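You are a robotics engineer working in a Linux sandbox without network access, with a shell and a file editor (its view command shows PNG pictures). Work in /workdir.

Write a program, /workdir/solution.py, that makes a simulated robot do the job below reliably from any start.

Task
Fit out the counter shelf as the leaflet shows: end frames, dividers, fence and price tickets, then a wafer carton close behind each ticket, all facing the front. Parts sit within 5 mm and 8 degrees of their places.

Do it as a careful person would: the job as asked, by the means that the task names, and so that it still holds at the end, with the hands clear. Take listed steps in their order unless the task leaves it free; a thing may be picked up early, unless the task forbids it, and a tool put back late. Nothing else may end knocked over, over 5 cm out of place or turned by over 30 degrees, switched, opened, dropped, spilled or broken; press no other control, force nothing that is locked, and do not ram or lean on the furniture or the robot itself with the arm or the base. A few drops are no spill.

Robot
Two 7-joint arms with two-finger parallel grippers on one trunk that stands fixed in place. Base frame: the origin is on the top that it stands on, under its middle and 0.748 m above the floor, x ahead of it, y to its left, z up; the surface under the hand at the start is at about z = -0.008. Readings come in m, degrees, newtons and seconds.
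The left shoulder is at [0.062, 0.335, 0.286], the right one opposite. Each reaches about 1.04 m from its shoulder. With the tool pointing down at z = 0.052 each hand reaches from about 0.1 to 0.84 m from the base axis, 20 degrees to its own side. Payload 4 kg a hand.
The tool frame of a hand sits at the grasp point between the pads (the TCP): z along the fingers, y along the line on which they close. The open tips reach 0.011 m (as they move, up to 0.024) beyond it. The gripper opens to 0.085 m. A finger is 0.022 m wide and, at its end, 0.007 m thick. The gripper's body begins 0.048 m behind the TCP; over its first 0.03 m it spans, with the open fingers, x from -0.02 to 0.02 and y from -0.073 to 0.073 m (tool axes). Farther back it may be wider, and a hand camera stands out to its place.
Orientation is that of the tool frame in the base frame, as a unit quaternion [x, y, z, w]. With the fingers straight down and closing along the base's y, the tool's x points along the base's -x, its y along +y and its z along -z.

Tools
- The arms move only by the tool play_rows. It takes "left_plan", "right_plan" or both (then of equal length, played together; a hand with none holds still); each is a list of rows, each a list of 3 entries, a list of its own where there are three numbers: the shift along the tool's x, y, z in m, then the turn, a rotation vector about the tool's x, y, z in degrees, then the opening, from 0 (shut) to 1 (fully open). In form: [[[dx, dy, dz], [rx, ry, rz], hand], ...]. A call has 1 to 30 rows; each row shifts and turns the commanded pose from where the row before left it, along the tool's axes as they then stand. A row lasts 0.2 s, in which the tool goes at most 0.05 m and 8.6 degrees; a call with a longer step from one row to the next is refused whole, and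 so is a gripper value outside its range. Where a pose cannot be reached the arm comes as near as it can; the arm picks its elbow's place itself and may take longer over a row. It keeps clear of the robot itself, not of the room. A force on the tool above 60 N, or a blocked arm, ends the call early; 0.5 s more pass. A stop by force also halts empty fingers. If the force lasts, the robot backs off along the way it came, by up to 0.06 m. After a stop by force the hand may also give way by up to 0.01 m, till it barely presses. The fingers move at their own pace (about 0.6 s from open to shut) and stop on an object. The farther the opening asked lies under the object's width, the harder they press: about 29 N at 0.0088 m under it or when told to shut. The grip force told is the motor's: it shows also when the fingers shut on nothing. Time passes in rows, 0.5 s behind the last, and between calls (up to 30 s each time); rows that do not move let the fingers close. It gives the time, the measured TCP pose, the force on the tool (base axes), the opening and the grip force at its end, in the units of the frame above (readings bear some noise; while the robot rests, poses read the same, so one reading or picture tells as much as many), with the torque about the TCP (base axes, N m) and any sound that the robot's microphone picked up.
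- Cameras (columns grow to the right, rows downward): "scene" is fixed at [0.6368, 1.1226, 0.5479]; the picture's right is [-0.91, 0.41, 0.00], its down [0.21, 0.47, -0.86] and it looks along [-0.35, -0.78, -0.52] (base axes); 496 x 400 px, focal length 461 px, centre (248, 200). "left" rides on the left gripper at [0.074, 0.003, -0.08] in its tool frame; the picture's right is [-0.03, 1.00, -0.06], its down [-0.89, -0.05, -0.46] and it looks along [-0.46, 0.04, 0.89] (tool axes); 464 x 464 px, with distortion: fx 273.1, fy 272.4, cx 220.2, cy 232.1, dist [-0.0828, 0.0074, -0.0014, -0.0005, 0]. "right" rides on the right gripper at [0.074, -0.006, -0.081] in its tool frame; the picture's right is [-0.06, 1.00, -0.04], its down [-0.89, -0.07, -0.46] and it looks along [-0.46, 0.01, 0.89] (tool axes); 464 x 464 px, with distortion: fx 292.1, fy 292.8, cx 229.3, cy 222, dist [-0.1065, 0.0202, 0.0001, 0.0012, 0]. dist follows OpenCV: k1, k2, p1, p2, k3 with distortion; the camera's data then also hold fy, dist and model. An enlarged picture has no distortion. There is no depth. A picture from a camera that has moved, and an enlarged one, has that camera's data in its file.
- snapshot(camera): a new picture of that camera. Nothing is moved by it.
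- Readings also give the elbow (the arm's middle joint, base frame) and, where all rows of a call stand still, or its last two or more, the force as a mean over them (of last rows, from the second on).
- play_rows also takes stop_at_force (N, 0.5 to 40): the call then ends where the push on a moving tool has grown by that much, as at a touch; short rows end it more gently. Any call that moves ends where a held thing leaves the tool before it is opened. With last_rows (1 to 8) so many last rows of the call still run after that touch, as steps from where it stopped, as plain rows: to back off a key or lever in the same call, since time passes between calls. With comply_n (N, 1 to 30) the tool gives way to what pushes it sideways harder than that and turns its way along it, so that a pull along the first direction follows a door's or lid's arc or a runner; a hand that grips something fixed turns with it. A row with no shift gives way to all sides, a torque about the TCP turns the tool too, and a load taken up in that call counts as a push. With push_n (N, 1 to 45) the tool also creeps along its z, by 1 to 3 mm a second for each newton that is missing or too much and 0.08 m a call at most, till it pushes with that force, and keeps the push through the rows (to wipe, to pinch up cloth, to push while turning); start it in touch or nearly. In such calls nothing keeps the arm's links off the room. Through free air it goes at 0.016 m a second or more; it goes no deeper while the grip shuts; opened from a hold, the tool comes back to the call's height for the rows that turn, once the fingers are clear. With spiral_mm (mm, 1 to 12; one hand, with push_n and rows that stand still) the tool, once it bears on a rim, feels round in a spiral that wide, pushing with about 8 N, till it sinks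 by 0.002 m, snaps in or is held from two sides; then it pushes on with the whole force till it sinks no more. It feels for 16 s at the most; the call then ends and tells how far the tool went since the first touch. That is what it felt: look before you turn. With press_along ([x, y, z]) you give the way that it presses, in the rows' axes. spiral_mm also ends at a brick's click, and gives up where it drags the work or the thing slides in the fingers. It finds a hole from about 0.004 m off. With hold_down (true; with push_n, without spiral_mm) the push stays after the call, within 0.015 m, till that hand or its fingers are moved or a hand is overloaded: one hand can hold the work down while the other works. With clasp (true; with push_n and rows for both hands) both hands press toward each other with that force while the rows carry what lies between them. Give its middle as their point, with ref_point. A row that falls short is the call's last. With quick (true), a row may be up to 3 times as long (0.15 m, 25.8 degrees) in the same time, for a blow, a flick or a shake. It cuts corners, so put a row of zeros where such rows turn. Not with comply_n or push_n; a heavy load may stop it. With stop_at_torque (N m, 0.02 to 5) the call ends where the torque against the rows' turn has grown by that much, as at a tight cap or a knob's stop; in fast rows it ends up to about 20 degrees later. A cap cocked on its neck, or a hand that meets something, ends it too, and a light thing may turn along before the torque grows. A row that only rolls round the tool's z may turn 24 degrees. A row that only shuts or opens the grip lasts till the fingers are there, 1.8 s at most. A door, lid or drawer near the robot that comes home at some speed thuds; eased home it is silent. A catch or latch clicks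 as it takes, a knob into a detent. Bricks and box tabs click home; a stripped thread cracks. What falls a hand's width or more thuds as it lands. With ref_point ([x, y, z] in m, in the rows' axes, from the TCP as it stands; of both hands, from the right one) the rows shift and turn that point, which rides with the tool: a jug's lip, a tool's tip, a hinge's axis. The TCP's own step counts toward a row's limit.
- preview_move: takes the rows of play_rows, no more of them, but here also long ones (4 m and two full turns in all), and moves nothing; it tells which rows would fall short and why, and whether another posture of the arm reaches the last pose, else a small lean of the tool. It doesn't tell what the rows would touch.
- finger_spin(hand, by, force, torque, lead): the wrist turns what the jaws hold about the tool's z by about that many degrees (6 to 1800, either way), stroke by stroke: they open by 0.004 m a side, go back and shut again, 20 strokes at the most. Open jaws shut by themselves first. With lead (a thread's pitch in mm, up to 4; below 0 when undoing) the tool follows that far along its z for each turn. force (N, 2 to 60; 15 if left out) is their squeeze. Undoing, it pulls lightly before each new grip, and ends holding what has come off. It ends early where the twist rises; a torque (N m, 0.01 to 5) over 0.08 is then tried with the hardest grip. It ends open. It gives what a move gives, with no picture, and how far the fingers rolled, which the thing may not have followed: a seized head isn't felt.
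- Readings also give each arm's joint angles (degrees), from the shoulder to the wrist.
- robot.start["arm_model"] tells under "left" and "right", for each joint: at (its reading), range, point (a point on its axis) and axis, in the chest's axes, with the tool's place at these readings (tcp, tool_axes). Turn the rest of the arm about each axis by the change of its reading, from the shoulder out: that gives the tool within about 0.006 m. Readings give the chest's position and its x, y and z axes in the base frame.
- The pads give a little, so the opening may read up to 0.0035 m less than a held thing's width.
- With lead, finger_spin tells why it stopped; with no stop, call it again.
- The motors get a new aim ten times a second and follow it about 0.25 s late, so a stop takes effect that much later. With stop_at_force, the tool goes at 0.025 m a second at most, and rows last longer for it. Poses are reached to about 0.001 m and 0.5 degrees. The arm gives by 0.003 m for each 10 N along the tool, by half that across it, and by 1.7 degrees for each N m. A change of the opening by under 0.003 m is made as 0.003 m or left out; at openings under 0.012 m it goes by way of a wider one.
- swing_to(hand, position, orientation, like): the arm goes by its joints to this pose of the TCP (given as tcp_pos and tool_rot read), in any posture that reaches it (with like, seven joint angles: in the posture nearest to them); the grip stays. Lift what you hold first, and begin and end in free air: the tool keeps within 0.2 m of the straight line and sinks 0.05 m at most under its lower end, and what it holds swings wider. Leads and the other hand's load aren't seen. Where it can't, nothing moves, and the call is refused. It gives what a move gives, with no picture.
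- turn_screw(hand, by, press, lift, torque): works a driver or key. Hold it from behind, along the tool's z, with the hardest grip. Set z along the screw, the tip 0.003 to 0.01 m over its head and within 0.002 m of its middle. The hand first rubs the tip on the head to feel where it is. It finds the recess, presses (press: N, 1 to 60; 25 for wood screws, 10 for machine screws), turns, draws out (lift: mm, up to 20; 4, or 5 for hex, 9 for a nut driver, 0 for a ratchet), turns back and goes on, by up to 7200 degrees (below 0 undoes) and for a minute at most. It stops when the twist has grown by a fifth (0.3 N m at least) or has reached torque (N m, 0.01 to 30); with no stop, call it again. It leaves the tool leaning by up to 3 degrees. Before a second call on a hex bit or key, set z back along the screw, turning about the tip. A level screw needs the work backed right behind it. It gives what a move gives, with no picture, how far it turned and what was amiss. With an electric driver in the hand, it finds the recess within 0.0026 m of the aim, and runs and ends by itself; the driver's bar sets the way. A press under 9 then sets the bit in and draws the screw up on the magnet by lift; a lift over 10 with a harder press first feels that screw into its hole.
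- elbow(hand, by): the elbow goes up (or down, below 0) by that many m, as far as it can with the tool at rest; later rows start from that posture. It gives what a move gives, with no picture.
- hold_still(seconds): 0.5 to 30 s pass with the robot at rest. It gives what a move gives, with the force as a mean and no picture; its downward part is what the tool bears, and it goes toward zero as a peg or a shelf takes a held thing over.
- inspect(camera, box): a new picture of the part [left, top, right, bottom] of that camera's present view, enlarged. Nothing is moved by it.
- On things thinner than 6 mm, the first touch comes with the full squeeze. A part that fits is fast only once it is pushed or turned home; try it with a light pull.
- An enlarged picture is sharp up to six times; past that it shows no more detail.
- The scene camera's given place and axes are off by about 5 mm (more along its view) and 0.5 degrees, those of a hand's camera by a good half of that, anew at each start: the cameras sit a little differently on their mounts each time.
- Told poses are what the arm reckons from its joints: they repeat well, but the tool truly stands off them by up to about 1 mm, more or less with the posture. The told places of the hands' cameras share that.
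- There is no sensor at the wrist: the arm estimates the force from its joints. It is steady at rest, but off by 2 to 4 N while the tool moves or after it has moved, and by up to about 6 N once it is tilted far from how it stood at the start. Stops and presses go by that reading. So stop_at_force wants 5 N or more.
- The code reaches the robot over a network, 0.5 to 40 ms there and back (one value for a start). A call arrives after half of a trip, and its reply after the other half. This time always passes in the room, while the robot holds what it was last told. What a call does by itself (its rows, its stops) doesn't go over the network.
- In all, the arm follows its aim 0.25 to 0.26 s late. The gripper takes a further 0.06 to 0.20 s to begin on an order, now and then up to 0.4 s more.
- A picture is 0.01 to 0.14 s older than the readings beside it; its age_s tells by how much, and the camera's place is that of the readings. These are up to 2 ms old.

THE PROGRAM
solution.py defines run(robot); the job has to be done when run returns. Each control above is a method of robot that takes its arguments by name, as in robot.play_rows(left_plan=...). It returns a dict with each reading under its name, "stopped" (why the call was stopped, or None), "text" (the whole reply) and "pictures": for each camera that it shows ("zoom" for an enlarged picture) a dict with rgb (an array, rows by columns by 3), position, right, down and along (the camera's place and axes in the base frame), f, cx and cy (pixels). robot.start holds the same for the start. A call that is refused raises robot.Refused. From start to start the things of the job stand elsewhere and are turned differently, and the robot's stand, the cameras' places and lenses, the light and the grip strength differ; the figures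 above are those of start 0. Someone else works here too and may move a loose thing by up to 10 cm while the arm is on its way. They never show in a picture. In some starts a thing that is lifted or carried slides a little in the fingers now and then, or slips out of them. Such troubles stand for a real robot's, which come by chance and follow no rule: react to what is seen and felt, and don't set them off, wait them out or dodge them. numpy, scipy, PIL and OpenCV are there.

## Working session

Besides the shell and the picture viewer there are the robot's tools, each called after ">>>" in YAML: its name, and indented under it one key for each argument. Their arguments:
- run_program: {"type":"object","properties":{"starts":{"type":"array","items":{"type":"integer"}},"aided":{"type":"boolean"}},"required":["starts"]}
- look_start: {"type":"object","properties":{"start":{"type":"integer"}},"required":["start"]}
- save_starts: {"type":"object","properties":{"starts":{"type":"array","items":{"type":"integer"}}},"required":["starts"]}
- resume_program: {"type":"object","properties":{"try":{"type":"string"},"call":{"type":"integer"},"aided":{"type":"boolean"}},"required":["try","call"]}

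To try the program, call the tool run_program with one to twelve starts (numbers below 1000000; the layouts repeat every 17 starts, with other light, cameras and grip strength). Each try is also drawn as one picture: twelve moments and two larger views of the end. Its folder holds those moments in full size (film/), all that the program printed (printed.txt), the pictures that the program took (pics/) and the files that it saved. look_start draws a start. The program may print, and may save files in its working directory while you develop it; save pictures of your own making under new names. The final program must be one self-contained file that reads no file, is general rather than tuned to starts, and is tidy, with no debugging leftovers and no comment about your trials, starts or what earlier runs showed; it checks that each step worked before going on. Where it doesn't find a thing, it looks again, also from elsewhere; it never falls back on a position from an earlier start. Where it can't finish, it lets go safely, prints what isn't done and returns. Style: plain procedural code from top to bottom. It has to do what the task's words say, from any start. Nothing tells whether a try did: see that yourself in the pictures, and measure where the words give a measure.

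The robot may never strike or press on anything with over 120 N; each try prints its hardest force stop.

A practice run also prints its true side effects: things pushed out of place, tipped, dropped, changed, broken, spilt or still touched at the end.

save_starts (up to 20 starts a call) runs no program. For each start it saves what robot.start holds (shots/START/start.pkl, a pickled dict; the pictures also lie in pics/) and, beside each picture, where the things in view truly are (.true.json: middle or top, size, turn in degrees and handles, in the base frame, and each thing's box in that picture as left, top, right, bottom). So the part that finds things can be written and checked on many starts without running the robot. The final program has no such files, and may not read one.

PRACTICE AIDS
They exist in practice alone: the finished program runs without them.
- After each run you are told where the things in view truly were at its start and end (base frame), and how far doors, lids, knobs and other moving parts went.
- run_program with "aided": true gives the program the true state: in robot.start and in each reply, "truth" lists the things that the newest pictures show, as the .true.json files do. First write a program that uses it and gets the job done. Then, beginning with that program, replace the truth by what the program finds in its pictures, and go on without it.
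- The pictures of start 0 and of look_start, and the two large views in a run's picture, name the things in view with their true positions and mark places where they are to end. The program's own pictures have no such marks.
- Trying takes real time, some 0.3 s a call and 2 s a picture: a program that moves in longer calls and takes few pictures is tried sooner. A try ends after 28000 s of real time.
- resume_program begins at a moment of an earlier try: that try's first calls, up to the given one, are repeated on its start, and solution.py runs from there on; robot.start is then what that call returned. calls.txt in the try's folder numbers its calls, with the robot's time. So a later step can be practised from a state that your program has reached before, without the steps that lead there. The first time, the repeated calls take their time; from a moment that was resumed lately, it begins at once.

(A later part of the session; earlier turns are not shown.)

```bash
cd /workdir/runs/015_start2; cut -c1-210 log.txt
```

```text
[123.8 v25] take end frame 
[140.1 v26]    fit take  m 0.92 s 0.96 [-0.4 -0.3  0.1] [-0.7 -0.2 -0.4] TRUE [ 0.  -0.9 -1.3] yaw -179 tilt 3/3
[147.8 v26]    took left [61.  0.  3.] depth 0.028 w 0.0037/0.0038 33.1
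[147.8 v26] set_down end frame left [-148.   47.   28.]
[159.8 v27]    fit measure_grasp  m 0.98 s 0.74 [-1.1 -0.  -0.4] [0.2 0.5 0.3] TRUE [ 0.6 -0.8 -0.6] yaw 179 tilt 0/1
[159.8 v28]    drift left (array([-0.5, -0.2]), 0.08)
[163.4 v29]    fit measure_grasp  m 0.94 s 0.52 [-0.2  0.   0.4] [ 0.2  0.  -0.1] TRUE [ 1.  -0.7 -0.8] yaw 179 tilt 0/0
[167.7 v31]    fit fs:set_down  m 0.90 s 0.82 [-0.5 -1.9 -0.2] [4.6 0.2 0.1] TRUE [ 1.4 -1.6  0.1] yaw 179 tilt 4/5
[167.7 v31] take end frame 
[179.5 v32]    fit take  m 0.97 s 0.94 [-1.3  0.1 -0.7] [-0.2  0.  -0.2] TRUE [ 1.5 -1.1 -0.2] yaw -179 tilt 3/3
[187.0 v32]    took left [61.  0.  3.] depth 0.028 w 0.0037/0.0038 33.1
[187.0 v32] set_down end frame left [148.  47.  28.]
[198.2 v33]    fit measure_grasp  m 0.95 s 0.79 [-0.2 -0.3  0. ] [0.1 0.1 0.1] TRUE [-0.6 -0.8 -0.1] yaw -179 tilt 0/0
[198.2 v34]    drift left (array([-1.1,  0.4]), -0.18)
[202.4 v34]    stop left set_down short [-1.   0.5 -0.2] F [1.5, 2.5, 0.0] stopped in row 12 (left hand): the force on the tool changed by as muc
[202.4 v35]    fit measure_grasp  m 0.99 s 0.68 [-0.   0.3 -0.2] [ 0.5 -0.1 -0. ] TRUE [-0.1 -0.8 -0.2] yaw 179 tilt 0/1
[206.8 v37]    fit fs:set_down  m 0.97 s 0.92 [0.5 2.6 0.3] [-1.9 -0.1 -0.2] TRUE [-0.3 -0.7 -0.6] yaw 179 tilt 2/2
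[206.8 v37] take divider 
[218.1 v38]    fit take  m 0.98 s 0.95 [-0.9 -0.6 -0.8] [-0.2  0.1 -0.5] TRUE [ 0.9 -0.9  0.2] yaw -179 tilt 2/2
[225.6 v38]    took left [61.  0. -2.] depth 0.028 w 0.0037/0.0038 33.2
[225.6 v38] set_down divider left [-74.  47.  28.]
[237.5 v39]    fit measure_grasp  m 0.98 s 0.50 [-1.7 -0.  -0.9] [0.2 0.2 0.5] TRUE [ 1.3 -0.8  0.1] yaw 179 tilt 0/0
[237.5 v40]    drift left None
[241.1 v41]    fit measure_grasp  m 1.00 s 0.23 [-0.2  0.2 -0.8] [0.2 0.6 0. ] TRUE [ 1.9 -1.5  0.2] yaw 179 tilt 0/1
[245.2 v43]    fit fs:set_down  m 0.97 s 0.68 [-0.4  2.2  0. ] [-3.   0.1 -0.2] TRUE [ 1.1 -0.4 -0.4] yaw 179 tilt 4/3
[245.2 v43] take divider 
[257.4 v44]    fit take  m 1.00 s 0.95 [ 2.  -0.  -0.2] [0.5 0.  0. ] TRUE [-1.3  1.  -1.1] yaw 0 tilt 3/2
[264.8 v44]    took left [61.  0. -2.] depth 0.028 w 0.0037/0.0038 33.3
[264.8 v44] set_down divider left [ 0. 47. 28.]
[276.7 v45]    fit measure_grasp  m 0.99 s 0.49 [ 2.1  0.1 -1.8] [-0.1  0.1  0.2] TRUE [-1.8  1.   0.5] yaw 0 tilt 0/0
[276.7 v46]    drift left None
[279.8 v46]    stop left set_down short [ -1.1   1.3 -17.6] F [0.0, 2.6, -1.2] stopped in row 8 (left hand): the force on the tool changed by as much
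[279.8 v47]    fit measure_grasp  m 1.00 s 0.33 [-0.2  0.2 -0.3] [-0.2 -0.8  0.1] TRUE [-1.3  1.1  0.4] yaw 0 tilt 0/1
[281.8 v48]    fit measure_grasp  m 0.91 s 0.50 [0.1 0.1 0.1] [0.1 0.3 0.2] TRUE [-1.2  1.2  0.5] yaw 0 tilt 0/0
[281.8 v49]    drift left None
[285.8 v49]    stop left set_down short [-0.5 -1.   0.3] F [-1.7, 6.5, -0.2] stopped in row 11 (left hand): the force on the tool changed by as muc
[285.8 v50]    fit measure_grasp  m 1.00 s 0.22 [ 0.2 -0.1 -0.2] [-0.2 -0.7  0. ] TRUE [-1.2  1.4  0.1] yaw 0 tilt 0/1
[290.2 v52]    fit fs:set_down  m 1.00 s 0.68 [ 0.4 -2.3 -0.1] [ 1.   0.1 -0.1] TRUE [-0.9  0.9 -0.3] yaw 0 tilt 2/1
[290.2 v52] take divider 
[302.1 v53]    fit take  m 0.98 s 0.96 [-1.1 -0.6 -0.1] [ 0.3  0.1 -0.3] TRUE [ 0.5 -0.5 -0.5] yaw -179 tilt 2/2
[309.8 v53]    took left [61.  0. -3.] depth 0.028 w 0.0037/0.0038 33.3
[309.8 v53] set_down divider left [74. 47. 28.]
[321.5 v54]    fit measure_grasp  m 0.94 s 0.50 [-1.4 -0.  -1.3] [0.1 0.1 0.3] TRUE [ 1.3 -1.7  0.1] yaw 179 tilt 0/0
[321.5 v55]    drift left None
[324.6 v55]    stop left set_down short [ -1.1   1.5 -17.3] F [0.3, 3.0, 0.6] stopped in row 8 (left hand): the force on the tool changed by as much
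[324.6 v56]    fit measure_grasp  m 1.00 s 0.33 [ 0.1 -0.1 -0.4] [0.3 0.3 0.1] TRUE [ 1.4 -1.5  0.8] yaw 179 tilt 0/0
[326.6 v57]    fit measure_grasp  m 0.99 s 0.50 [-0.3  0.1  0.1] [ 0.2 -0.3  0.1] TRUE [ 1.7 -1.4  0.8] yaw 179 tilt 0/1
[326.6 v58]    drift left None
[329.8 v58]    stop left set_down short [ -0.6   1.7 -17.2] F [-0.5, 1.2, 1.3] stopped in row 9 (left hand): the force on the tool changed by as much
[329.8 v59]    fit measure_grasp  m 1.00 s 0.33 [ 0.1 -0.1 -0.2] [ 0.2  0.4 -0.1] TRUE [ 1.5 -1.1  0.7] yaw 179 tilt 1/1
[331.8 v60]    fit measure_grasp  m 0.98 s 0.49 [ 0.3 -0.1  0.6] [-0.1 -0.2  0. ] TRUE [ 0.8 -1.  -0.1] yaw 179 tilt 0/0
[331.8 v61]    drift left None
[335.4 v62]    fit measure_grasp  m 0.96 s 0.25 [-0.2  0.1 -0.4] [-0.   0.5  0. ] TRUE [ 1.6 -1.4  0.4] yaw 179 tilt 0/1
[339.6 v64]    fit fs:set_down  m 0.96 s 0.74 [-0.3  0.3  0.3] [ 0.5 -0.  -0.6] TRUE [ 1.3 -0.1 -0.6] yaw -179 tilt 0/1
[339.6 v64] take red ticket 
[354.9 v65]    fit take  m 1.00 s 1.00 [ 0.4 -0.1 -0.1] [ 0.2 -0.   0. ] TRUE [-1.3  1.   0. ] yaw 0 tilt 0/1
[361.3 v65]    took right [ 48. -20.  -6.] depth 0.013 w 0.0030/0.0028 32.6
[361.3 v65] set_down red ticket right [ 37. -51.   8.]
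[374.1 v66]    fit measure_grasp  m 1.00 s 0.56 [-0.9  0.   1.7] [ 0.  -0.2 -0. ] TRUE [ 0.8  2.  -1.2] yaw 0 tilt 1/1
[374.1 v67]    drift right (array([0.6, 0.3]), -0.09)
[377.4 v67]    stop right set_down short [ -0.1   0.1 -19.8] F [0.8, 0.7, 0.4] stopped in row 9 (right hand): the force on the tool changed by as muc
[377.4 v68]    fit measure_grasp  m 1.00 s 0.56 [ 0.   0.1 -0. ] [-0.  -0.1  0. ] TRUE [ 0.7  1.6 -1.6] yaw 0 tilt 1/0
[379.6 v69]    fit measure_grasp  m 1.00 s 0.56 [-0.1 -0.  -0.4] [-0.   0.1 -0. ] TRUE [ 0.2  1.5 -1.2] yaw 0 tilt 1/0
[379.6 v70]    drift right (array([0.7, 0.2]), -0.08)
[383.6 v70]    stop right set_down short [ 0.1 -0.2 -4.3] F [0.8, 4.6, -0.6] stopped in row 12 (right hand): the force on the tool changed by as mu
[383.6 v71]    fit measure_grasp  m 1.00 s 0.27 [-0.1  0.   0.5] [0. 0. 0.] TRUE [ 0.9  2.  -1.7] yaw 0 tilt 1/0
[387.5 v73]    fit fs:set_down  m 0.94 s 0.85 [ 0.9  1.2 -0.6] [ 0.2 -0.   0. ] TRUE [-0.3 -0.9  0.8] yaw 0 tilt 1/0
[387.5 v73] take red ticket 
[400.2 v74]    fit take  m 1.00 s 1.00 [-0.2 -1.2  0.2] [ 0.2 -0.   0. ] TRUE [-0.1  0.3  0.5] yaw 0 tilt 0/0
[407.0 v74]    took left [45.  0. -0.] depth 0.017 w 0.0030/0.0028 32.0
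[407.0 v74] set_down red ticket left [-111.  -51.    8.]
[419.3 v75]    fit measure_grasp  m 0.95 s 0.59 [-1.   0.   0.7] [-0.3  0.6  0.1] TRUE [ 0.5  1.4 -0.2] yaw 0 tilt 0/1
[419.3 v76]    drift left (array([-0.2, -0.2]), -0.11)
[423.4 v77]    fit measure_grasp  m 1.00 s 0.28 [0.7 0.1 0. ] [ 0.  -0.7 -0. ] TRUE [-0.2  0.7 -0.3] yaw 0 tilt 0/0
[427.1 v79]    fit fs:set_down  m 1.00 s 0.80 [ 0.7 -0.2 -0.3] [0.8 0.2 0.1] TRUE [-0.2  1.5  0.4] yaw 0 tilt 0/1
[427.1 v79] take yellow ticket 
[439.4 v80]    fit take  m 0.97 s 0.87 [1.  3.7 0.3] [ 0.1 -0.   0.6] TRUE [-1.6 -0.9 -0.7] yaw 0 tilt 0/0
[446.4 v80]    took left [48. 45.  3.] depth 0.017 w 0.0030/0.0028 32.3
[446.4 v80] set_down yellow ticket left [-37. -51.   8.]
[457.0 v81]    fit measure_grasp  m 1.00 s 0.51 [-0.8  1.  -0.6] [ 0.4 -0.4 -0.1] TRUE [-0.1 -1.5  0.1] yaw 0 tilt 0/0
[457.0 v82]    drift left None
[460.2 v82]    stop left set_down short [ -0.3   1.7 -22.6] F [-0.6, 2.2, 0.4] stopped in row 9 (left hand): the force on the tool changed by as much
[460.2 v83]    fit measure_grasp  m 1.00 s 0.51 [ 0.1  0.1 -0.1] [ 0.2 -0.  -0.1] TRUE [-0.  -1.2  0.7] yaw 0 tilt 1/0
[462.2 v84]    fit measure_grasp  m 1.00 s 0.51 [ 0.1  0.  -0.2] [0.  0.1 0. ] TRUE [-0.3 -2.1  0.2] yaw 0 tilt 1/0
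[462.2 v85]    drift left None
[465.4 v85]    stop left set_down short [ -0.1   2.1 -22.4] F [0.9, 1.1, 1.4] stopped in row 9 (left hand): the force on the tool changed by as much
[465.4 v86]    fit measure_grasp  m 1.00 s 0.51 [-0.  -0.  -0.3] [ 0.  -0.1  0. ] TRUE [-0.3 -1.6  0.2] yaw 0 tilt 1/0
[467.4 v87]    fit measure_grasp  m 1.00 s 0.51 [-0.3  0.1  0.5] [ 0.1  0.1 -0. ] TRUE [ 0.7 -2.   0.1] yaw 0 tilt 1/0
[467.4 v88]    drift left None
[471.4 v89]    fit measure_grasp  m 1.00 s 0.21 [ 0.6  0.1 -0.6] [ 0.  -0.2 -0. ] TRUE [-0.1 -1.7  0.9] yaw 0 tilt 1/0
[475.1 v91]    fit fs:set_down  m 0.97 s 0.71 [-0.9  0.1  0.2] [ 1.5 -0.   0. ] TRUE [-0.  -1.2 -0.1] yaw 0 tilt 0/2
[475.1 v91] take yellow ticket 
[492.3 v92]    fit take  m 1.00 s 1.00 [ 0.6 -0.5  0.3] [ 0.1 -0.  -0.1] TRUE [-0.6 -0.7 -0.3] yaw 0 tilt 0/2
[499.2 v92]    took left [-135.   10.    0.] depth 0.017 w 0.0030/0.0028 32.9
[499.2 v92] set_down yellow ticket left [-37. -51.   8.]
[513.0 v93]    fit measure_grasp  m 0.95 s 0.56 [ 0.9 -1.4  0. ] [-0.2  0.5  0. ] TRUE [-0.5  1.8 -0.9] yaw 0 tilt 0/1
[513.0 v94]    drift left None
[516.9 v95]    fit measure_grasp  m 0.96 s 0.23 [-0.3 -0.  -0.8] [-0.  -0.5  0.1] TRUE [0.4 1.2 0.7] yaw 0 tilt 0/0
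[520.6 v97]    fit fs:set_down  m 1.00 s 0.72 [ 0.6  0.2 -0.2] [0.1 0.  0.2] TRUE [0.3 1.  0.3] yaw 0 tilt 0/0
[520.6 v97] take green ticket 
[535.4 v98]    fit take  m 0.93 s 0.85 [ 0.4  3.  -0.3] [-0.8  0.1  0.5] TRUE [-0.9 -0.1  0.1] yaw 0 tilt 0/1
[542.2 v98]    took left [-132.   32.   -3.] depth 0.017 w 0.0030/0.0028 32.6
[542.2 v98] set_down green ticket left [ 37. -51.   8.]
[557.5 v99]    fit measure_grasp  m 1.00 s 0.69 [-0.6 -0.5 -6.2] [-1.2  4.8 -0.4] TRUE [-0.6  0.9 -1.1] yaw 0 tilt 4/5
[557.5 v100]    drift left None
[561.9 v101]    fit measure_grasp  m 0.96 s 0.37 [-0.1 -0.1 -0.7] [-0.  -0.4  0. ] TRUE [-0.1  1.   0.1] yaw 0 tilt 1/0
[566.0 v103]    fit fs:set_down  m 0.94 s 0.69 [ 0.7 -0.2 -0. ] [-1.6 -0.   0.2] TRUE [-0.8  1.2  0.2] yaw 0 tilt 0/2
[566.0 v103] take purple ticket 
[581.9 v104]    fit take  m 1.00 s 1.00 [ 0.8 -4.3 -0. ] [-0.   0.1  0.4] TRUE [0.5 0.4 0.2] yaw 0 tilt 0/0
[588.8 v104]    took right [-132.   10.   -0.] depth 0.017 w 0.0030/0.0028 32.7
[588.8 v104] set_down purple ticket right [111. -51.   8.]
[600.7 v105]    fit measure_grasp  m 0.89 s 0.59 [ 0.8  0.6 -0.2] [0.2 0.2 0.1] TRUE [0.4 0.5 0.6] yaw 0 tilt 0/0
[600.7 v106]    drift right (array([-0.1,  0.4]), 0.04)
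[604.6 v107]    fit measure_grasp  m 1.00 s 0.11 [0.3 0.  0.5] [ 0. -0. -0.] TRUE [ 0.1  0.4 -0.3] yaw 0 tilt 0/0
[608.4 v109]    fit fs:set_down  m 0.92 s 0.85 [ 0.3 -0.1 -0.4] [-1.2 -0.   0.3] TRUE [0.  0.9 0.5] yaw 0 tilt 0/1
[608.4 v109] take fence 
[622.7 v110]    fit take  m 1.00 s 0.79 [ 0.1  0.3 -0.1] [ 0.9 -0.  -0.1] TRUE [ 1.   0.1 -1.7] yaw 0 tilt 2/3
[630.2 v110]    took left [-29.  -0.   2.] depth 0.028 w 0.0037/0.0038 33.5
[630.2 v110] set_down fence left [  0. -23.  28.]
[641.8 v111]    fit measure_grasp  m 1.00 s 0.86 [ 0.3 -0.1 -0.7] [0.1 0.1 0.2] TRUE [ 0.1 -0.2 -0.9] yaw 0 tilt 0/0
[641.8 v112]    drift left None
[645.5 v113]    fit measure_grasp  m 0.89 s 0.81 [ 0.1 -0.1  0.2] [-0.1  0.   0. ] TRUE [ 0.5 -0.4 -0.9] yaw 0 tilt 1/1
[650.4 v115]    fit fs:set_down  m 0.90 s 0.68 [-0.5 -2.7  0.7] [-0.1 -0.1 -0.1] TRUE [ 0.7  0.8 -0.6] yaw 0 tilt 3/0
[650.4 v115] take red carton 
[664.8 v116]    fit take  m 1.00 s 1.00 [ 1.  -4.3 -0.5] [ 0.2 -0.3  0.4] TRUE [ 0.1 -0.1 -0.2] yaw 0 tilt 0/1
[673.0 v116]    took left [48. -0. -1.] depth 0.028 w 0.0266/0.0284 8.4
[673.0 v116] set_down red carton left [-111.    2.   28.]
[688.0 v117]    fit measure_grasp  m 0.99 s 0.46 [ 3.3 -0.   5.7] [0.2 0.3 0.1] TRUE [-3.6 -3.1 -5.1] yaw 0 tilt 1/0
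[688.0 v118]    drift left None
[696.7 v118]    stop left set_down short [  2.9  -1.1 -22.9] F [0.4, 2.1, -0.4] stopped in row 14 (left hand): the force on the tool changed by as muc
[696.7 v119]    fit measure_grasp  m 0.86 s 0.55 [-0.4 -0.1  2.5] [ 0.  -0.1  0.1] TRUE [-3.4 -2.9 -7.6] yaw 0 tilt 1/0
[702.5 v120]    fit measure_grasp  m 0.99 s 0.52 [ 0.5 -0.1 -2.9] [-0.6  0.4  0. ] TRUE [-3.4 -2.  -4.5] yaw 0 tilt 1/1
[702.5 v121]    drift left (array([-0.7,  0.1]), 0.05)
[711.8 v121]    stop left set_down short [ 2.2  0.4 -4.4] F [-0.6, 0.9, -1.4] stopped in row 18 (left hand): the force on the tool changed by as muc
[711.8 v122]    fit measure_grasp  m 0.85 s 0.51 [-0.1  0.2  5.5] [ 0.2 -0.6  0. ] TRUE [-3.7 -3.7 -9. ] yaw 0 tilt 0/0
[718.4 v123]    fit measure_grasp  m 0.95 s 0.52 [ 0.6 -0.3 -3.3] [-0.6  0.7 -0.2] TRUE [-4.2 -3.1 -6.4] yaw 0 tilt 0/0
[718.4 v124]    drift left (array([-0.5, -0.5]), -0.08)
[727.8 v124]    stop left set_down short [ 3.7 -1.3 -5.9] F [0.2, 3.0, 0.1] stopped in row 18 (left hand): the force on the tool changed by as muc
[727.8 v125]    fit measure_grasp  m 0.87 s 0.51 [-0.2 -0.   3.9] [ 0.1 -0.6  0. ] TRUE [-3.5 -3.6 -9. ] yaw 0 tilt 1/1
[734.5 v126]    fit measure_grasp  m 0.96 s 0.52 [ 0.3 -0.4 -3.6] [-0.3  0.7 -0.1] TRUE [-3.4 -3.1 -6.1] yaw 0 tilt 1/0
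[734.5 v127]    drift left (array([-0.6,  0.2]), -0.01)
[743.0 v127]    stop left set_down short [  3.7  -0.8 -23.5] F [-0.7, 3.4, -1.6] stopped in row 14 (left hand): the force on the tool changed by as muc
[743.0 v128]    fit measure_grasp  m 0.87 s 0.53 [-0.8 -0.1  1.8] [-0.1 -0.6 -0.2] TRUE [-3.4 -2.4 -7.5] yaw 0 tilt 0/1
[748.8 v129]    fit measure_grasp  m 0.99 s 0.52 [ 0.  -0.4 -3.5] [-0.1  0.6 -0.1] TRUE [-3.2 -2.  -3.5] yaw 0 tilt 1/0
[748.8 v130]    drift left (array([-0.5, -0.4]), -0.17)
[758.4 v130]    stop left set_down short [ 3.2 -1.1 -3.7] F [-1.6, 2.8, -0.5] stopped in row 18 (left hand): the force on the tool changed by as muc
[758.4 v131]    fit measure_grasp  m 0.86 s 0.52 [-0.2 -0.1  3.2] [ 0.3 -0.5  0.1] TRUE [-3.3 -2.3 -7.1] yaw 0 tilt 1/1
[765.7 v132]    fit measure_grasp  m 0.99 s 0.51 [ 0.1 -0.5 -3.2] [-0.3  0.5  0.1] TRUE [-3.  -1.4 -3.6] yaw 0 tilt 1/0
[765.7 v133]    drift left (array([-0.5, -0.2]), -0.05)
[774.2 v133]    stop left set_down short [  2.9  -1.  -20.6] F [1.0, 2.0, -1.2] stopped in row 15 (left hand): the force on the tool changed by as muc
[774.2 v134]    fit measure_grasp  m 0.88 s 0.56 [-0.9 -0.5  1. ] [-0.1 -0.3  0. ] TRUE [-2.2 -1.  -3.8] yaw 0 tilt 1/0
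[780.2 v135]    fit measure_grasp  m 0.99 s 0.50 [ 0.7 -0.2 -0.6] [ 0.   0.6 -0.1] TRUE [-2.3 -1.  -2.9] yaw 0 tilt 1/1
[780.2 v135] PRINT The red carton: it does not go in.
[780.2 v135] set_down red carton left [-111.    2.   28.]
[795.5 v136]    fit measure_grasp  m 0.99 s 0.50 [ 0.  -0.2 -0.4] [ 0.  -0.   0.1] TRUE [-2.  -0.7 -2.3] yaw 0 tilt 1/1
[795.5 v137]    drift left (array([-0.6, -0.3]), -0.14)
[804.1 v137]    stop left set_down short [  1.   -2.5 -19.8] F [-0.9, 1.8, -1.0] stopped in row 15 (left hand): the force on the tool changed by as muc
[804.1 v138]    fit measure_grasp  m 0.95 s 0.56 [-0.8 -0.5 -1.1] [-0.5 -0.1  0.2] TRUE [-0.6 -0.1  0.1] yaw 0 tilt 1/0
[810.3 v139]    fit measure_grasp  m 1.00 s 0.48 [0.7 0.  1.7] [ 0.5  0.5 -0.3] TRUE [-2.2  0.1 -1.7] yaw 0 tilt 1/0
[810.3 v140]    drift left None
[819.0 v140]    stop left set_down short [  2.   -2.4 -19.3] F [-0.4, 1.2, -2.9] stopped in row 15 (left hand): the force on the tool changed by as muc
[819.0 v141]    fit measure_grasp  m 0.95 s 0.56 [-0.5 -0.6 -1.6] [-0.3 -0.2 -0.1] TRUE [-0.9  0.2  0.2] yaw 0 tilt 1/0
[825.2 v142]    fit measure_grasp  m 0.99 s 0.48 [0.7 0.7 2.6] [0.2 0.4 0.1] TRUE [-2.  -0.5 -2.7] yaw 0 tilt 1/0
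[825.2 v143]    drift left (array([-0.5,  0.1]), -0.02)
[834.9 v143]    stop left set_down short [ 2.3 -1.4 -2.5] F [-0.1, 0.1, -1.4] stopped in row 18 (left hand): the force on the tool changed by as muc
[834.9 v144]    fit measure_grasp  m 0.95 s 0.54 [-1.1 -0.3 -2. ] [-0.3 -0.3  0.2] TRUE [-1.5  0.2 -0.7] yaw 0 tilt 1/0
[839.3 v146]    fit fs:set_down  m 0.93 s 0.92 [-1.  -0.9 -1.4] [-0.3  0.1  0.1] TRUE [-0.3  1.   1.2] yaw 0 tilt 0/0
[839.3 v146] take yellow carton 
[857.0 v147]    fit take  m 1.00 s 1.00 [-0.   3.4 -0.1] [-0.1  0.1 -0. ] TRUE [ 0.2  0.6 -1.4] yaw 0 tilt 0/0
[864.4 v147]    took left [-132.    0.   -0.] depth 0.028 w 0.0263/0.0284 8.0
[864.4 v147] set_down yellow carton left [-37.   2.  28.]
[882.4 v148]    fit measure_grasp  m 0.99 s 0.60 [ 0.8 -0.8 -6.2] [-0.5  0.1 -0.2] TRUE [0.4 3.3 0.8] yaw 0 tilt 0/1
[882.4 v149]    drift left None
[888.7 v150]    fit measure_grasp  m 0.99 s 0.55 [-0.6 -0.2 -1.5] [-0.  0. -0.] TRUE [0.9 4.  2.4] yaw 0 tilt 1/0
[893.1 v152]    fit fs:set_down  m 0.99 s 0.93 [ 0.7  0.5 -0.2] [-0.4 -0.1  0.9] TRUE [-0.8  1.6  0. ] yaw -1 tilt 0/0
[893.1 v152] take green carton 
[906.4 v153]    fit take  m 1.00 s 1.00 [-0.2 -4.7 -0.2] [ 0.3 -0.1  0.1] TRUE [-0.2 -0.5 -0.6] yaw 0 tilt 0/1
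[913.7 v153]    took left [48. -0. -1.] depth 0.028 w 0.0263/0.0284 7.6
[913.7 v153] set_down green carton left [37.  2. 28.]
[925.5 v154]    fit measure_grasp  m 0.96 s 0.79 [ 0.3 -1.8  2.5] [-1.1  0.2 -0.3] TRUE [-0.9 -0.8 -2.2] yaw 0 tilt 1/1
[925.5 v155]    drift left None
[932.0 v155]    stop left set_down short [ 1.9 -2.  -2.5] F [0.6, 0.8, -0.4] stopped in row 23 (left hand): the force on the tool changed by as muc
[932.0 v156]    fit measure_grasp  m 0.96 s 0.79 [ 0.  -0.9 -1.2] [-0.7 -0.1 -0. ] TRUE [-1.  -0.4 -1.5] yaw 0 tilt 1/0
[936.1 v158]    fit fs:set_down  m 0.91 s 0.97 [-0.2 -4.  -0.8] [-0.9 -0.1 -0.1] TRUE [-0.9  1.6  0.7] yaw 0 tilt 0/1
[936.1 v158] examine green carton 
[949.2 v160]    fit examine  m 0.83 s 1.00 [-0.9 -1.3 -0.4] [1.7 0.  0.4] TRUE [-0.2 -1.1  0.2] yaw 0 tilt 0/2
[949.2 v160] take purple carton 
[959.6 v161]    fit take  m 0.98 s 0.87 [ 1.6  4.7 -1.1] [ 0.4 -0.   0.2] TRUE [-2.1  0.4  0.9] yaw 0 tilt 0/0
[967.1 v161]    took left [-132.   21.    1.] depth 0.028 w 0.0266/0.0284 7.4
[967.1 v161] set_down purple carton left [111.   2.  28.]
[981.1 v162]    fit measure_grasp  m 1.00 s 0.71 [-0.2 -1.3  0.5] [-0.4  0.2  0. ] TRUE [-0.2  3.9 -0.5] yaw 0 tilt 1/1
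[981.1 v163]    drift left None
[990.3 v164]    fit measure_grasp  m 0.99 s 0.68 [ 0.3 -0.5 -3.2] [-0.3  0.1 -0. ] TRUE [-0.1  4.1  3.1] yaw 0 tilt 0/0
[994.4 v166]    fit fs:set_down  m 0.87 s 0.77 [-0.9  0.4 -0.4] [-0.4  0.1 -0.7] TRUE [-0.6  2.   0.3] yaw 0 tilt 0/0
[1019.9 v170]    drift left (array([-0.6,  0. ]), -0.02)
[1019.9 v170]    fit fs:review end frame m 0.92 s 0.46 [ 1.2 -0.4  1.4] [-0.7 -0.   0.6] TRUE [ 0.2  0.2 -1.4] yaw 178 tilt 3/4
[1019.9 v170]    fit fs:review end frame m 0.80 s 0.56 [-1.1  1.8  1.3] [-1.9  0.2  0.4] TRUE [ 0.8 -1.  -1.9] yaw -179 tilt 4/4
[1019.9 v170]    fit fs:review divider m 0.88 s 0.76 [ 0.1 -0.  -0. ] [-0.4 -0.   0.2] TRUE [ 1.  -0.4 -0.4] yaw -179 tilt 4/3
[1019.9 v170]    fit fs:review divider m 0.84 s 0.70 [0.1 1.5 0.7] [0.6 0.2 0.9] TRUE [-1.  -0.6 -1. ] yaw 0 tilt 2/2
[1019.9 v170]    fit fs:review divider m 0.83 s 0.61 [-0.   0.3 -0.2] [-1.8  0.1 -0.5] TRUE [ 1.4 -0.4 -0.5] yaw -178 tilt 0/1
[1019.9 v170]    fit fs:review red ticket m 0.94 s 0.52 [-0.5  0.2  0.1] [-0.6  0.1  0. ] TRUE [0.3 1.2 0.3] yaw 0 tilt 0/0
[1019.9 v170]    fit fs:review yellow ticket m 1.00 s 0.80 [-0.2  0.4 -0.2] [-0.3 -0.1 -0.3] TRUE [0.5 0.6 0.5] yaw 0 tilt 0/0
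[1019.9 v170]    fit fs:review green ticket m 0.99 s 0.82 [-0.  -0.2 -0.3] [-0.  -0.3 -0.1] TRUE [-0.7  1.4  0.5] yaw 0 tilt 0/2
[1019.9 v170]    fit fs:review purple ticket m 1.00 s 0.71 [-0.2  0.2  0.3] [ 0.8  0.1 -0.3] TRUE [0.3 0.6 0.2] yaw 0 tilt 0/0
[1019.9 v170]    fit fs:review fence m 0.74 s 0.41 [ 1.   1.2 -0.2] [ 0.1 -0.  -0.4] TRUE [-0.4  0.9 -0.4] yaw 0 tilt 0/0
[1019.9 v170]    fit fs:review red carton m 0.98 s 0.57 [-0.8  0.5  1.5] [-0.   0.   1.3] TRUE [ 0.6  0.6 -0.3] yaw 0 tilt 0/0
[1019.9 v170]    fit fs:review yellow carton m 1.00 s 1.00 [-1.3  0.4  1. ] [-0.1  0.3 -0.9] TRUE [ 0.5  1.2 -1. ] yaw 0 tilt 0/0
[1019.9 v170]    fit fs:review green carton m 0.94 s 0.91 [0.3 0.4 0.3] [-0.   0.1 -0.3] TRUE [-0.5 -1.4 -0. ] yaw 0 tilt 0/2
[1019.9 v170]    fit fs:review purple carton m 0.98 s 0.82 [-0.4  0.9  0.3] [ 0.   0.1 -0. ] TRUE [-0.2  1.1 -0. ] yaw 0 tilt 0/0
[1028.3 v170] PRINT The shelf is fitted out.
[1028.3 v170] END
```

View /workdir/runs/015_start2/film.png

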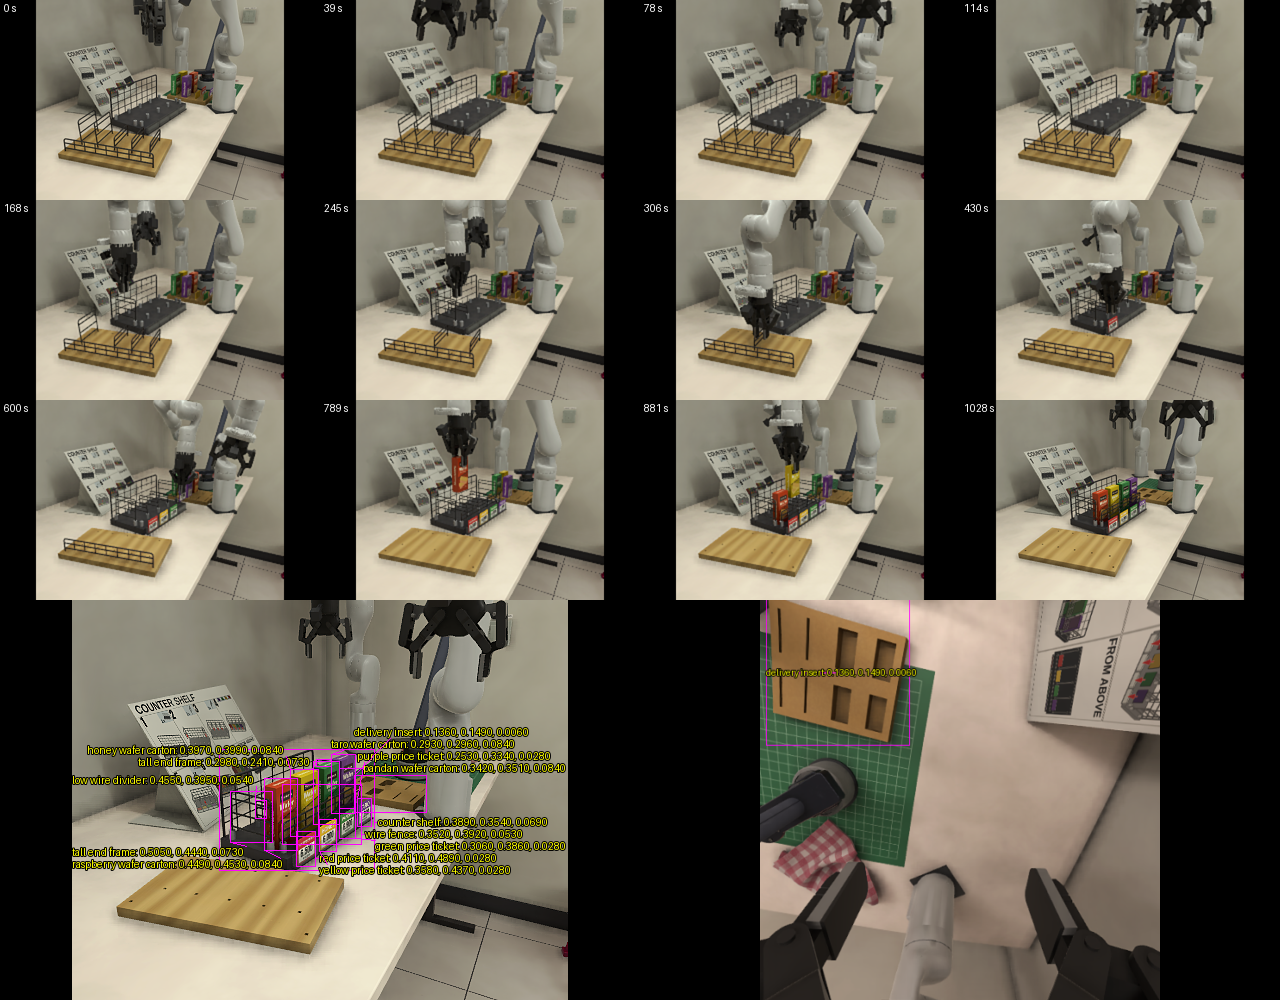

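```bash
cd /workdir/runs/015_start0; cut -c1-190 log.txt | sed 's/stopped in row.*changed by as.*//' | grep -v drift | head -105
```

```text
[138.2 v25] take end frame 
[154.8 v26]    fit take  m 0.91 s 0.98 [ 0.9 -0.5 -0. ] [-0.1  0.  -0.3] TRUE [-1.5  0.4 -0.8] yaw 0 tilt 3/3
[162.6 v26]    took left [50. -0.  2.] depth 0.028 w 0.0037/0.0039 23.5
[162.6 v26] set_down end frame left [-150.   48.   29.]
[174.1 v27]    fit measure_grasp  m 0.99 s 0.87 [-0.6 -0.2  0.2] [-0.4 -0.3  0.1] TRUE [-0.1 -0.3 -0.3] yaw 0 tilt 0/0
[177.8 v29]    fit measure_grasp  m 0.99 s 0.82 [-0.  -0.2 -0.6] [-0.1  0.4 -0.1] TRUE [-0.6  0.4 -0.6] yaw 0 tilt 0/0
[182.6 v31]    fit fs:set_down  m 0.95 s 0.88 [0.1 2.6 1.3] [-3.4 -0.3  0.3] TRUE [-0.2 -0.8 -1.4] yaw 0 tilt 3/3
[182.6 v31] take end frame 
[194.0 v32]    fit take  m 0.95 s 0.98 [ 0.9 -0.4 -0.2] [-0.5  0.  -0.3] TRUE [-1.8  0.6 -1.9] yaw 0 tilt 3/3
[201.7 v32]    took left [50. -0.  3.] depth 0.028 w 0.0037/0.0039 24.0
[201.7 v32] set_down end frame left [150.  48.  29.]
[212.8 v33]    fit measure_grasp  m 0.96 s 0.79 [-1.7 -0.4 -1.1] [-0.5 -0.1 -0.1] TRUE [ 0.3  1.  -0.7] yaw 0 tilt 0/1
[216.8 v34]    stop left set_down short [ 0.1  0.1 -0.6] F [0.9, -1.1, 0.6] 
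[216.8 v35]    fit measure_grasp  m 0.98 s 0.72 [0.4 0.  0.1] [-0.3  0.2  0.1] TRUE [ 0.   0.1 -0.7] yaw 0 tilt 0/0
[220.9 v37]    fit fs:set_down  m 0.95 s 0.88 [0.9 2.4 0.8] [ 0.1 -0.1  0.2] TRUE [-1.2 -1.5 -0.9] yaw 0 tilt 1/0
[220.9 v37] take divider 
[232.0 v38]    fit take  m 0.97 s 0.97 [ 0.9 -0.9 -0. ] [-1.3 -0.1 -0.1] TRUE [-2.2  1.  -1.1] yaw 0 tilt 2/1
[239.7 v38]    took left [49. -0. -3.] depth 0.028 w 0.0037/0.0039 24.3
[239.7 v38] set_down divider left [-75.  48.  29.]
[251.2 v39]    fit measure_grasp  m 0.98 s 0.76 [-0.8 -0.7 -1. ] [ 0.1  0.3 -0.3] TRUE [-0.  -0.1 -0.1] yaw 0 tilt 0/0
[254.8 v41]    fit measure_grasp  m 0.96 s 0.67 [-0.  -0.1  0. ] [-0.2 -0.  -0. ] TRUE [ 0.5  0.  -0.3] yaw 0 tilt 1/0
[259.0 v43]    fit fs:set_down  m 0.97 s 0.86 [ 0.1 -1.4  1.1] [ 4.1  0.2 -0.3] TRUE [-0.2 -0.8 -0.8] yaw 0 tilt 4/4
[259.0 v43] take divider 
[270.6 v44]    fit take  m 0.98 s 0.97 [-1.   0.6  0.6] [ 0.3 -0.1 -0.4] TRUE [ 1.6  0.2 -1.7] yaw -179 tilt 2/2
[278.3 v44]    took left [50. -0. -2.] depth 0.028 w 0.0037/0.0039 24.3
[278.3 v44] set_down divider left [ 0. 48. 29.]
[289.9 v45]    fit measure_grasp  m 0.77 s 0.77 [ 0.6  0.4 -3.5] [0.3 0.1 0.2] TRUE [ 0.1 -0.5  1.8] yaw 179 tilt 0/0
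[293.5 v47]    fit measure_grasp  m 0.96 s 0.68 [-0.2  0.1  1.8] [-0.   0.2 -0.1] TRUE [ 0.2 -0.8  0.6] yaw 179 tilt 0/0
[297.9 v49]    fit fs:set_down  m 0.94 s 0.93 [-0.2 -1.2  0.7] [ 1.8 -0.1  0.2] TRUE [-0.3  0.7 -0.5] yaw -179 tilt 2/2
[297.9 v49] take divider 
[309.6 v50]    fit take  m 1.00 s 0.96 [ 0.9 -0.2 -0.8] [ 0.4  0.1 -0.1] TRUE [0.9 0.2 0.6] yaw -179 tilt 2/3
[317.1 v50]    took left [50.  0. -3.] depth 0.028 w 0.0037/0.0039 24.1
[317.1 v50] set_down divider left [75. 48. 29.]
[327.9 v51]    fit measure_grasp  m 0.92 s 0.62 [1.7 0.  0.4] [ 0.3 -0.3  0. ] TRUE [-0.5  0.2 -0.3] yaw -179 tilt 0/0
[331.6 v53]    fit measure_grasp  m 0.92 s 0.54 [ 0.2  0.3 -0.3] [ 0.5 -0.   0.1] TRUE [-0.4 -0.1 -0.4] yaw -179 tilt 0/1
[336.4 v55]    fit fs:set_down  m 0.97 s 0.80 [-0.3  0.7  0.3] [ 2.2  0.1 -0. ] TRUE [-0.2 -0.4 -0.1] yaw -179 tilt 0/2
[336.4 v55] take red ticket 
[349.7 v56]    fit take  m 1.00 s 1.00 [1.6 0.2 0.5] [ 0.3 -0.  -0.2] TRUE [-0.8 -0.2  0.9] yaw 0 tilt 0/0
[356.6 v56]    took left [-132.   10.   -3.] depth 0.017 w 0.0027/0.0029 23.9
[356.6 v56] set_down red ticket left [-113.  -52.    8.]
[372.7 v57]    fit measure_grasp  m 0.92 s 0.76 [-0.1 -0.1  1.2] [ 0.1 -0.1  0.2] TRUE [0.4 1.3 0.7] yaw 0 tilt 0/0
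[376.8 v59]    fit measure_grasp  m 0.91 s 0.42 [ 0.2  0.  -0.5] [ 0.  -0.1 -0. ] TRUE [-0.1  1.6  0.8] yaw 0 tilt 0/0
[381.3 v61]    fit fs:set_down  m 0.87 s 0.82 [ 0.6 -0.5  0.4] [ 0.5 -0.1 -0. ] TRUE [ 0.1  0.7 -0.2] yaw 0 tilt 1/0
[381.3 v61] take yellow ticket 
[399.2 v62]    fit take  m 0.99 s 0.87 [0.  0.6 0.5] [-1.1  0.1  0.1] TRUE [-0.6 -0.1  0.3] yaw 0 tilt 0/0
[406.4 v62]    took right [-132.   20.    6.] depth 0.013 w 0.0027/0.0029 24.1
[406.4 v62] set_down yellow ticket right [-38. -52.   8.]
[418.6 v63]    fit measure_grasp  m 1.00 s 0.53 [-0.6  0.1  2.5] [-0.2  0.3 -0.3] TRUE [ 0.7  0.2 -1.6] yaw 0 tilt 0/0
[422.2 v64]    stop right set_down short [ -0.   -0.9 -21.2] F [-1.1, -2.4, -0.9] 
[422.2 v65]    fit measure_grasp  m 1.00 s 0.53 [-0.1 -0.2  0.6] [-0.2  0.3 -0. ] TRUE [ 0.3  0.1 -1.7] yaw 0 tilt 0/1
[424.4 v66]    fit measure_grasp  m 1.00 s 0.53 [-0.3 -0.2 -0.9] [ 0.2 -0.1  0.1] TRUE [ 0.7  1.2 -0.8] yaw 0 tilt 0/0
[428.2 v67]    stop right set_down short [ -0.2  -0.7 -22.3] F [-0.9, -1.7, -0.6] 
[428.2 v68]    fit measure_grasp  m 1.00 s 0.53 [-0.  -0.1 -0.3] [-0.1 -0.2 -0.1] TRUE [ 0.9  1.  -0.8] yaw 0 tilt 1/1
[430.4 v69]    fit measure_grasp  m 1.00 s 0.53 [ 0.  -0.2  0. ] [-0.1  0.1 -0.1] TRUE [ 0.6  0.6 -0.5] yaw 0 tilt 1/0
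[433.9 v70]    stop right set_down short [ -0.   -1.  -24.2] F [-1.0, -1.4, 1.6] 
[433.9 v71]    fit measure_grasp  m 1.00 s 0.53 [-0.1  0.   0.1] [-0. -0.  0.] TRUE [ 0.9  1.2 -1.1] yaw 0 tilt 1/0
[435.9 v72]    fit measure_grasp  m 1.00 s 0.53 [-0.1 -0.  -0.2] [0.1 0.1 0. ] TRUE [ 0.8  0.8 -0.3] yaw 0 tilt 1/0
[439.5 v73]    stop right set_down short [  0.7  -1.7 -21.9] F [0.7, -2.0, 0.1] 
[439.5 v74]    fit measure_grasp  m 1.00 s 0.53 [-0.  0.  0.] [-0.  0.  0.] TRUE [ 0.1  0.6 -0.7] yaw 0 tilt 1/0
[441.7 v75]    fit measure_grasp  m 1.00 s 0.54 [-0.2  0.   0. ] [ 0.1 -0.1  0. ] TRUE [ 0.5  1.3 -0.5] yaw 0 tilt 1/0
[445.1 v76]    stop right set_down short [  0.3  -1.5 -23.9] F [-0.4, -2.7, 1.0] 
[445.1 v77]    fit measure_grasp  m 1.00 s 0.53 [ 0.2 -0.  -0.2] [-0.   0.2 -0. ] TRUE [ 1.3  1.1 -0.6] yaw 0 tilt 1/0
[447.4 v78]    fit measure_grasp  m 1.00 s 0.53 [-0.   0.   0.2] [-0.   0.1  0. ] TRUE [ 0.8  1.2 -0.6] yaw 0 tilt 1/0
[451.6 v80]    fit measure_grasp  m 1.00 s 0.22 [ 0.1 -0.   0.1] [ 0.  -0.2 -0. ] TRUE [ 0.1  0.9 -0.8] yaw 0 tilt 0/0
[455.1 v82]    fit fs:set_down  m 0.96 s 0.72 [-0.1  0.4  1.1] [ 0.2 -0.1 -0.1] TRUE [-0.4  0.  -0.9] yaw 0 tilt 0/0
[455.1 v82] take yellow ticket 
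[475.4 v83]    fit take  m 1.00 s 1.00 [-0.4 -0.1 -0.5] [-0.4 -0.  -0.1] TRUE [ 0.1  0.1 -0.4] yaw 0 tilt 0/0
[482.3 v83]    took left [-135.    1.   -6.] depth 0.017 w 0.0027/0.0029 23.3
[482.3 v83] set_down yellow ticket left [-38. -52.   8.]
[496.6 v84]    fit measure_grasp  m 0.88 s 0.82 [-1.4 -0.  -2.2] [ 0.  -0.1 -0.1] TRUE [0.2 1.4 0.8] yaw 0 tilt 0/1
[500.3 v85]    stop left set_down short [ -0.1  -0.5 -19.9] F [-0.7, -1.1, 0.2] 
[500.3 v86]    fit measure_grasp  m 0.94 s 0.81 [-0.  -0.1 -0.2] [-0.2 -0.1  0. ] TRUE [-0.2  1.4  1.4] yaw 0 tilt 1/0
[502.8 v87]    fit measure_grasp  m 0.89 s 0.82 [ 0.1 -0.1  0.1] [-0.2 -0.   0. ] TRUE [-0.1  2.   1.1] yaw 0 tilt 0/1
[507.0 v89]    fit measure_grasp  m 0.97 s 0.45 [ 0.1  0.1 -0.6] [ 0.1 -0.3  0. ] TRUE [0.1 1.1 1.3] yaw 0 tilt 1/0
[511.2 v91]    fit fs:set_down  m 1.00 s 0.84 [-0.3 -0.6  0.2] [-2.4  0.2 -0.2] TRUE [0.1 0.9 0.1] yaw 0 tilt 0/2
[511.2 v91] take green ticket 
[528.4 v92]    fit take  m 1.00 s 1.00 [0.8 4.9 0.5] [-0.3 -0.1  0.2] TRUE [-0.4 -0.1  0.8] yaw 0 tilt 0/0
[535.0 v92]    took right [-133.    1.    6.] depth 0.013 w 0.0031/0.0029 24.6
[535.0 v92] set_down green ticket right [ 38. -52.   8.]
[552.2 v93]    fit measure_grasp  m 0.92 s 0.57 [0.9 0.1 2.1] [ 0.6 -0.7 -0.1] TRUE [-1.1 -0.6 -0.7] yaw 0 tilt 0/1
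[555.9 v94]    stop right set_down short [ -2.8  -1.  -23.3] F [-1.3, 0.5, 0.0] 
[555.9 v95]    fit measure_grasp  m 0.92 s 0.56 [ 0.3  0.1 -0.5] [0.1 0.  0. ] TRUE [-1.2 -1.  -0.7] yaw 0 tilt 1/1
[558.1 v96]    fit measure_grasp  m 0.92 s 0.57 [-0.   0.1  0.2] [ 0.1  0.1 -0. ] TRUE [-1.7 -1.6 -0.5] yaw 0 tilt 1/0
[561.5 v97]    stop right set_down short [ -2.7  -1.1 -23.1] F [-1.2, 0.2, -0.2] 
[561.5 v98]    fit measure_grasp  m 0.92 s 0.56 [-0.1  0.  -0.2] [ 0.1  0.1 -0. ] TRUE [-1.5 -1.6 -0.7] yaw 0 tilt 1/1
[563.8 v99]    fit measure_grasp  m 0.93 s 0.56 [-0.  -0.3  0.4] [-0.   0.  -0.1] TRUE [-0.9 -1.5 -0.3] yaw 0 tilt 1/1
[567.2 v100]    stop right set_down short [ -2.6  -1.4 -23.3] F [-1.8, -0.4, 0.4] 
[567.2 v101]    fit measure_grasp  m 0.92 s 0.56 [-0.1 -0.  -0. ] [0.  0.1 0. ] TRUE [-0.8 -1.3 -0.1] yaw 0 tilt 1/1
[569.5 v102]    fit measure_grasp  m 0.92 s 0.58 [ 0.  -0.  -0.1] [-0.   0.1 -0. ] TRUE [-0.7 -1.5 -0.2] yaw 0 tilt 1/1
[572.9 v103]    stop right set_down short [ -2.5  -0.6 -23.3] F [-1.4, 0.4, 0.3] 
[572.9 v104]    fit measure_grasp  m 0.92 s 0.55 [-0.2 -0.   0.1] [ 0.1  0.2 -0. ] TRUE [-0.5 -1.3 -0.2] yaw 0 tilt 1/1
[575.1 v105]    fit measure_grasp  m 0.92 s 0.57 [0.  0.1 0.2] [ 0.  -0.1  0. ] TRUE [-0.8 -1.4 -0.6] yaw 0 tilt 1/1
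[579.1 v107]    fit measure_grasp  m 0.81 s 0.24 [ 0.   0.  -0.1] [ 0.  0. -0.] TRUE [-0.6 -1.4 -0.7] yaw 0 tilt 1/0
[582.7 v109]    fit fs:set_down  m 0.88 s 0.74 [-1.  -0.5  1.4] [ 0.1  0.  -0.2] TRUE [ 0.6  0.1 -1.2] yaw 0 tilt 0/0
[582.7 v109] take purple ticket 
[609.9 v110]    fit take  m 0.00 s 0.87 [-0.2 -1.8  0. ] [ 0.6 -0.  -1.1] TRUE [-116.     9.5    8.2] yaw -176 tilt 113/4
[609.9 v110] PRINT The purple ticket: it is not where it was.
[609.9 v110] examine purple ticket 
[628.4 v112]    fit examine  m 0.00 s 0.87 [1.7 0.8 0.4] [-0.3  0.3  0.3] TRUE [-117.6    9.7    7.3] yaw -178 tilt 113/3
[721.9 v130] search_for purple ticket 
[746.6 v136]    fit fs:search_for  m 0.01 s 0.76 [1.1 6.7 0.2] [-6.6  0.   1.3] TRUE [-76.8  -5.3  -0.8] yaw 0 tilt 0/7
[786.7 v142] PRINT The purple ticket: the left camera has no view.
[786.7 v142] search_for purple ticket 
[821.4 v148]    fit fs:search_for  m 0.00 s 0.70 [-0.2  2.2 -0.2] [-2.4  0.1 -1.1] TRUE [-75.3  -4.1   0.2] yaw 1 tilt 0/2
[821.4 v148] examine purple ticket 
```

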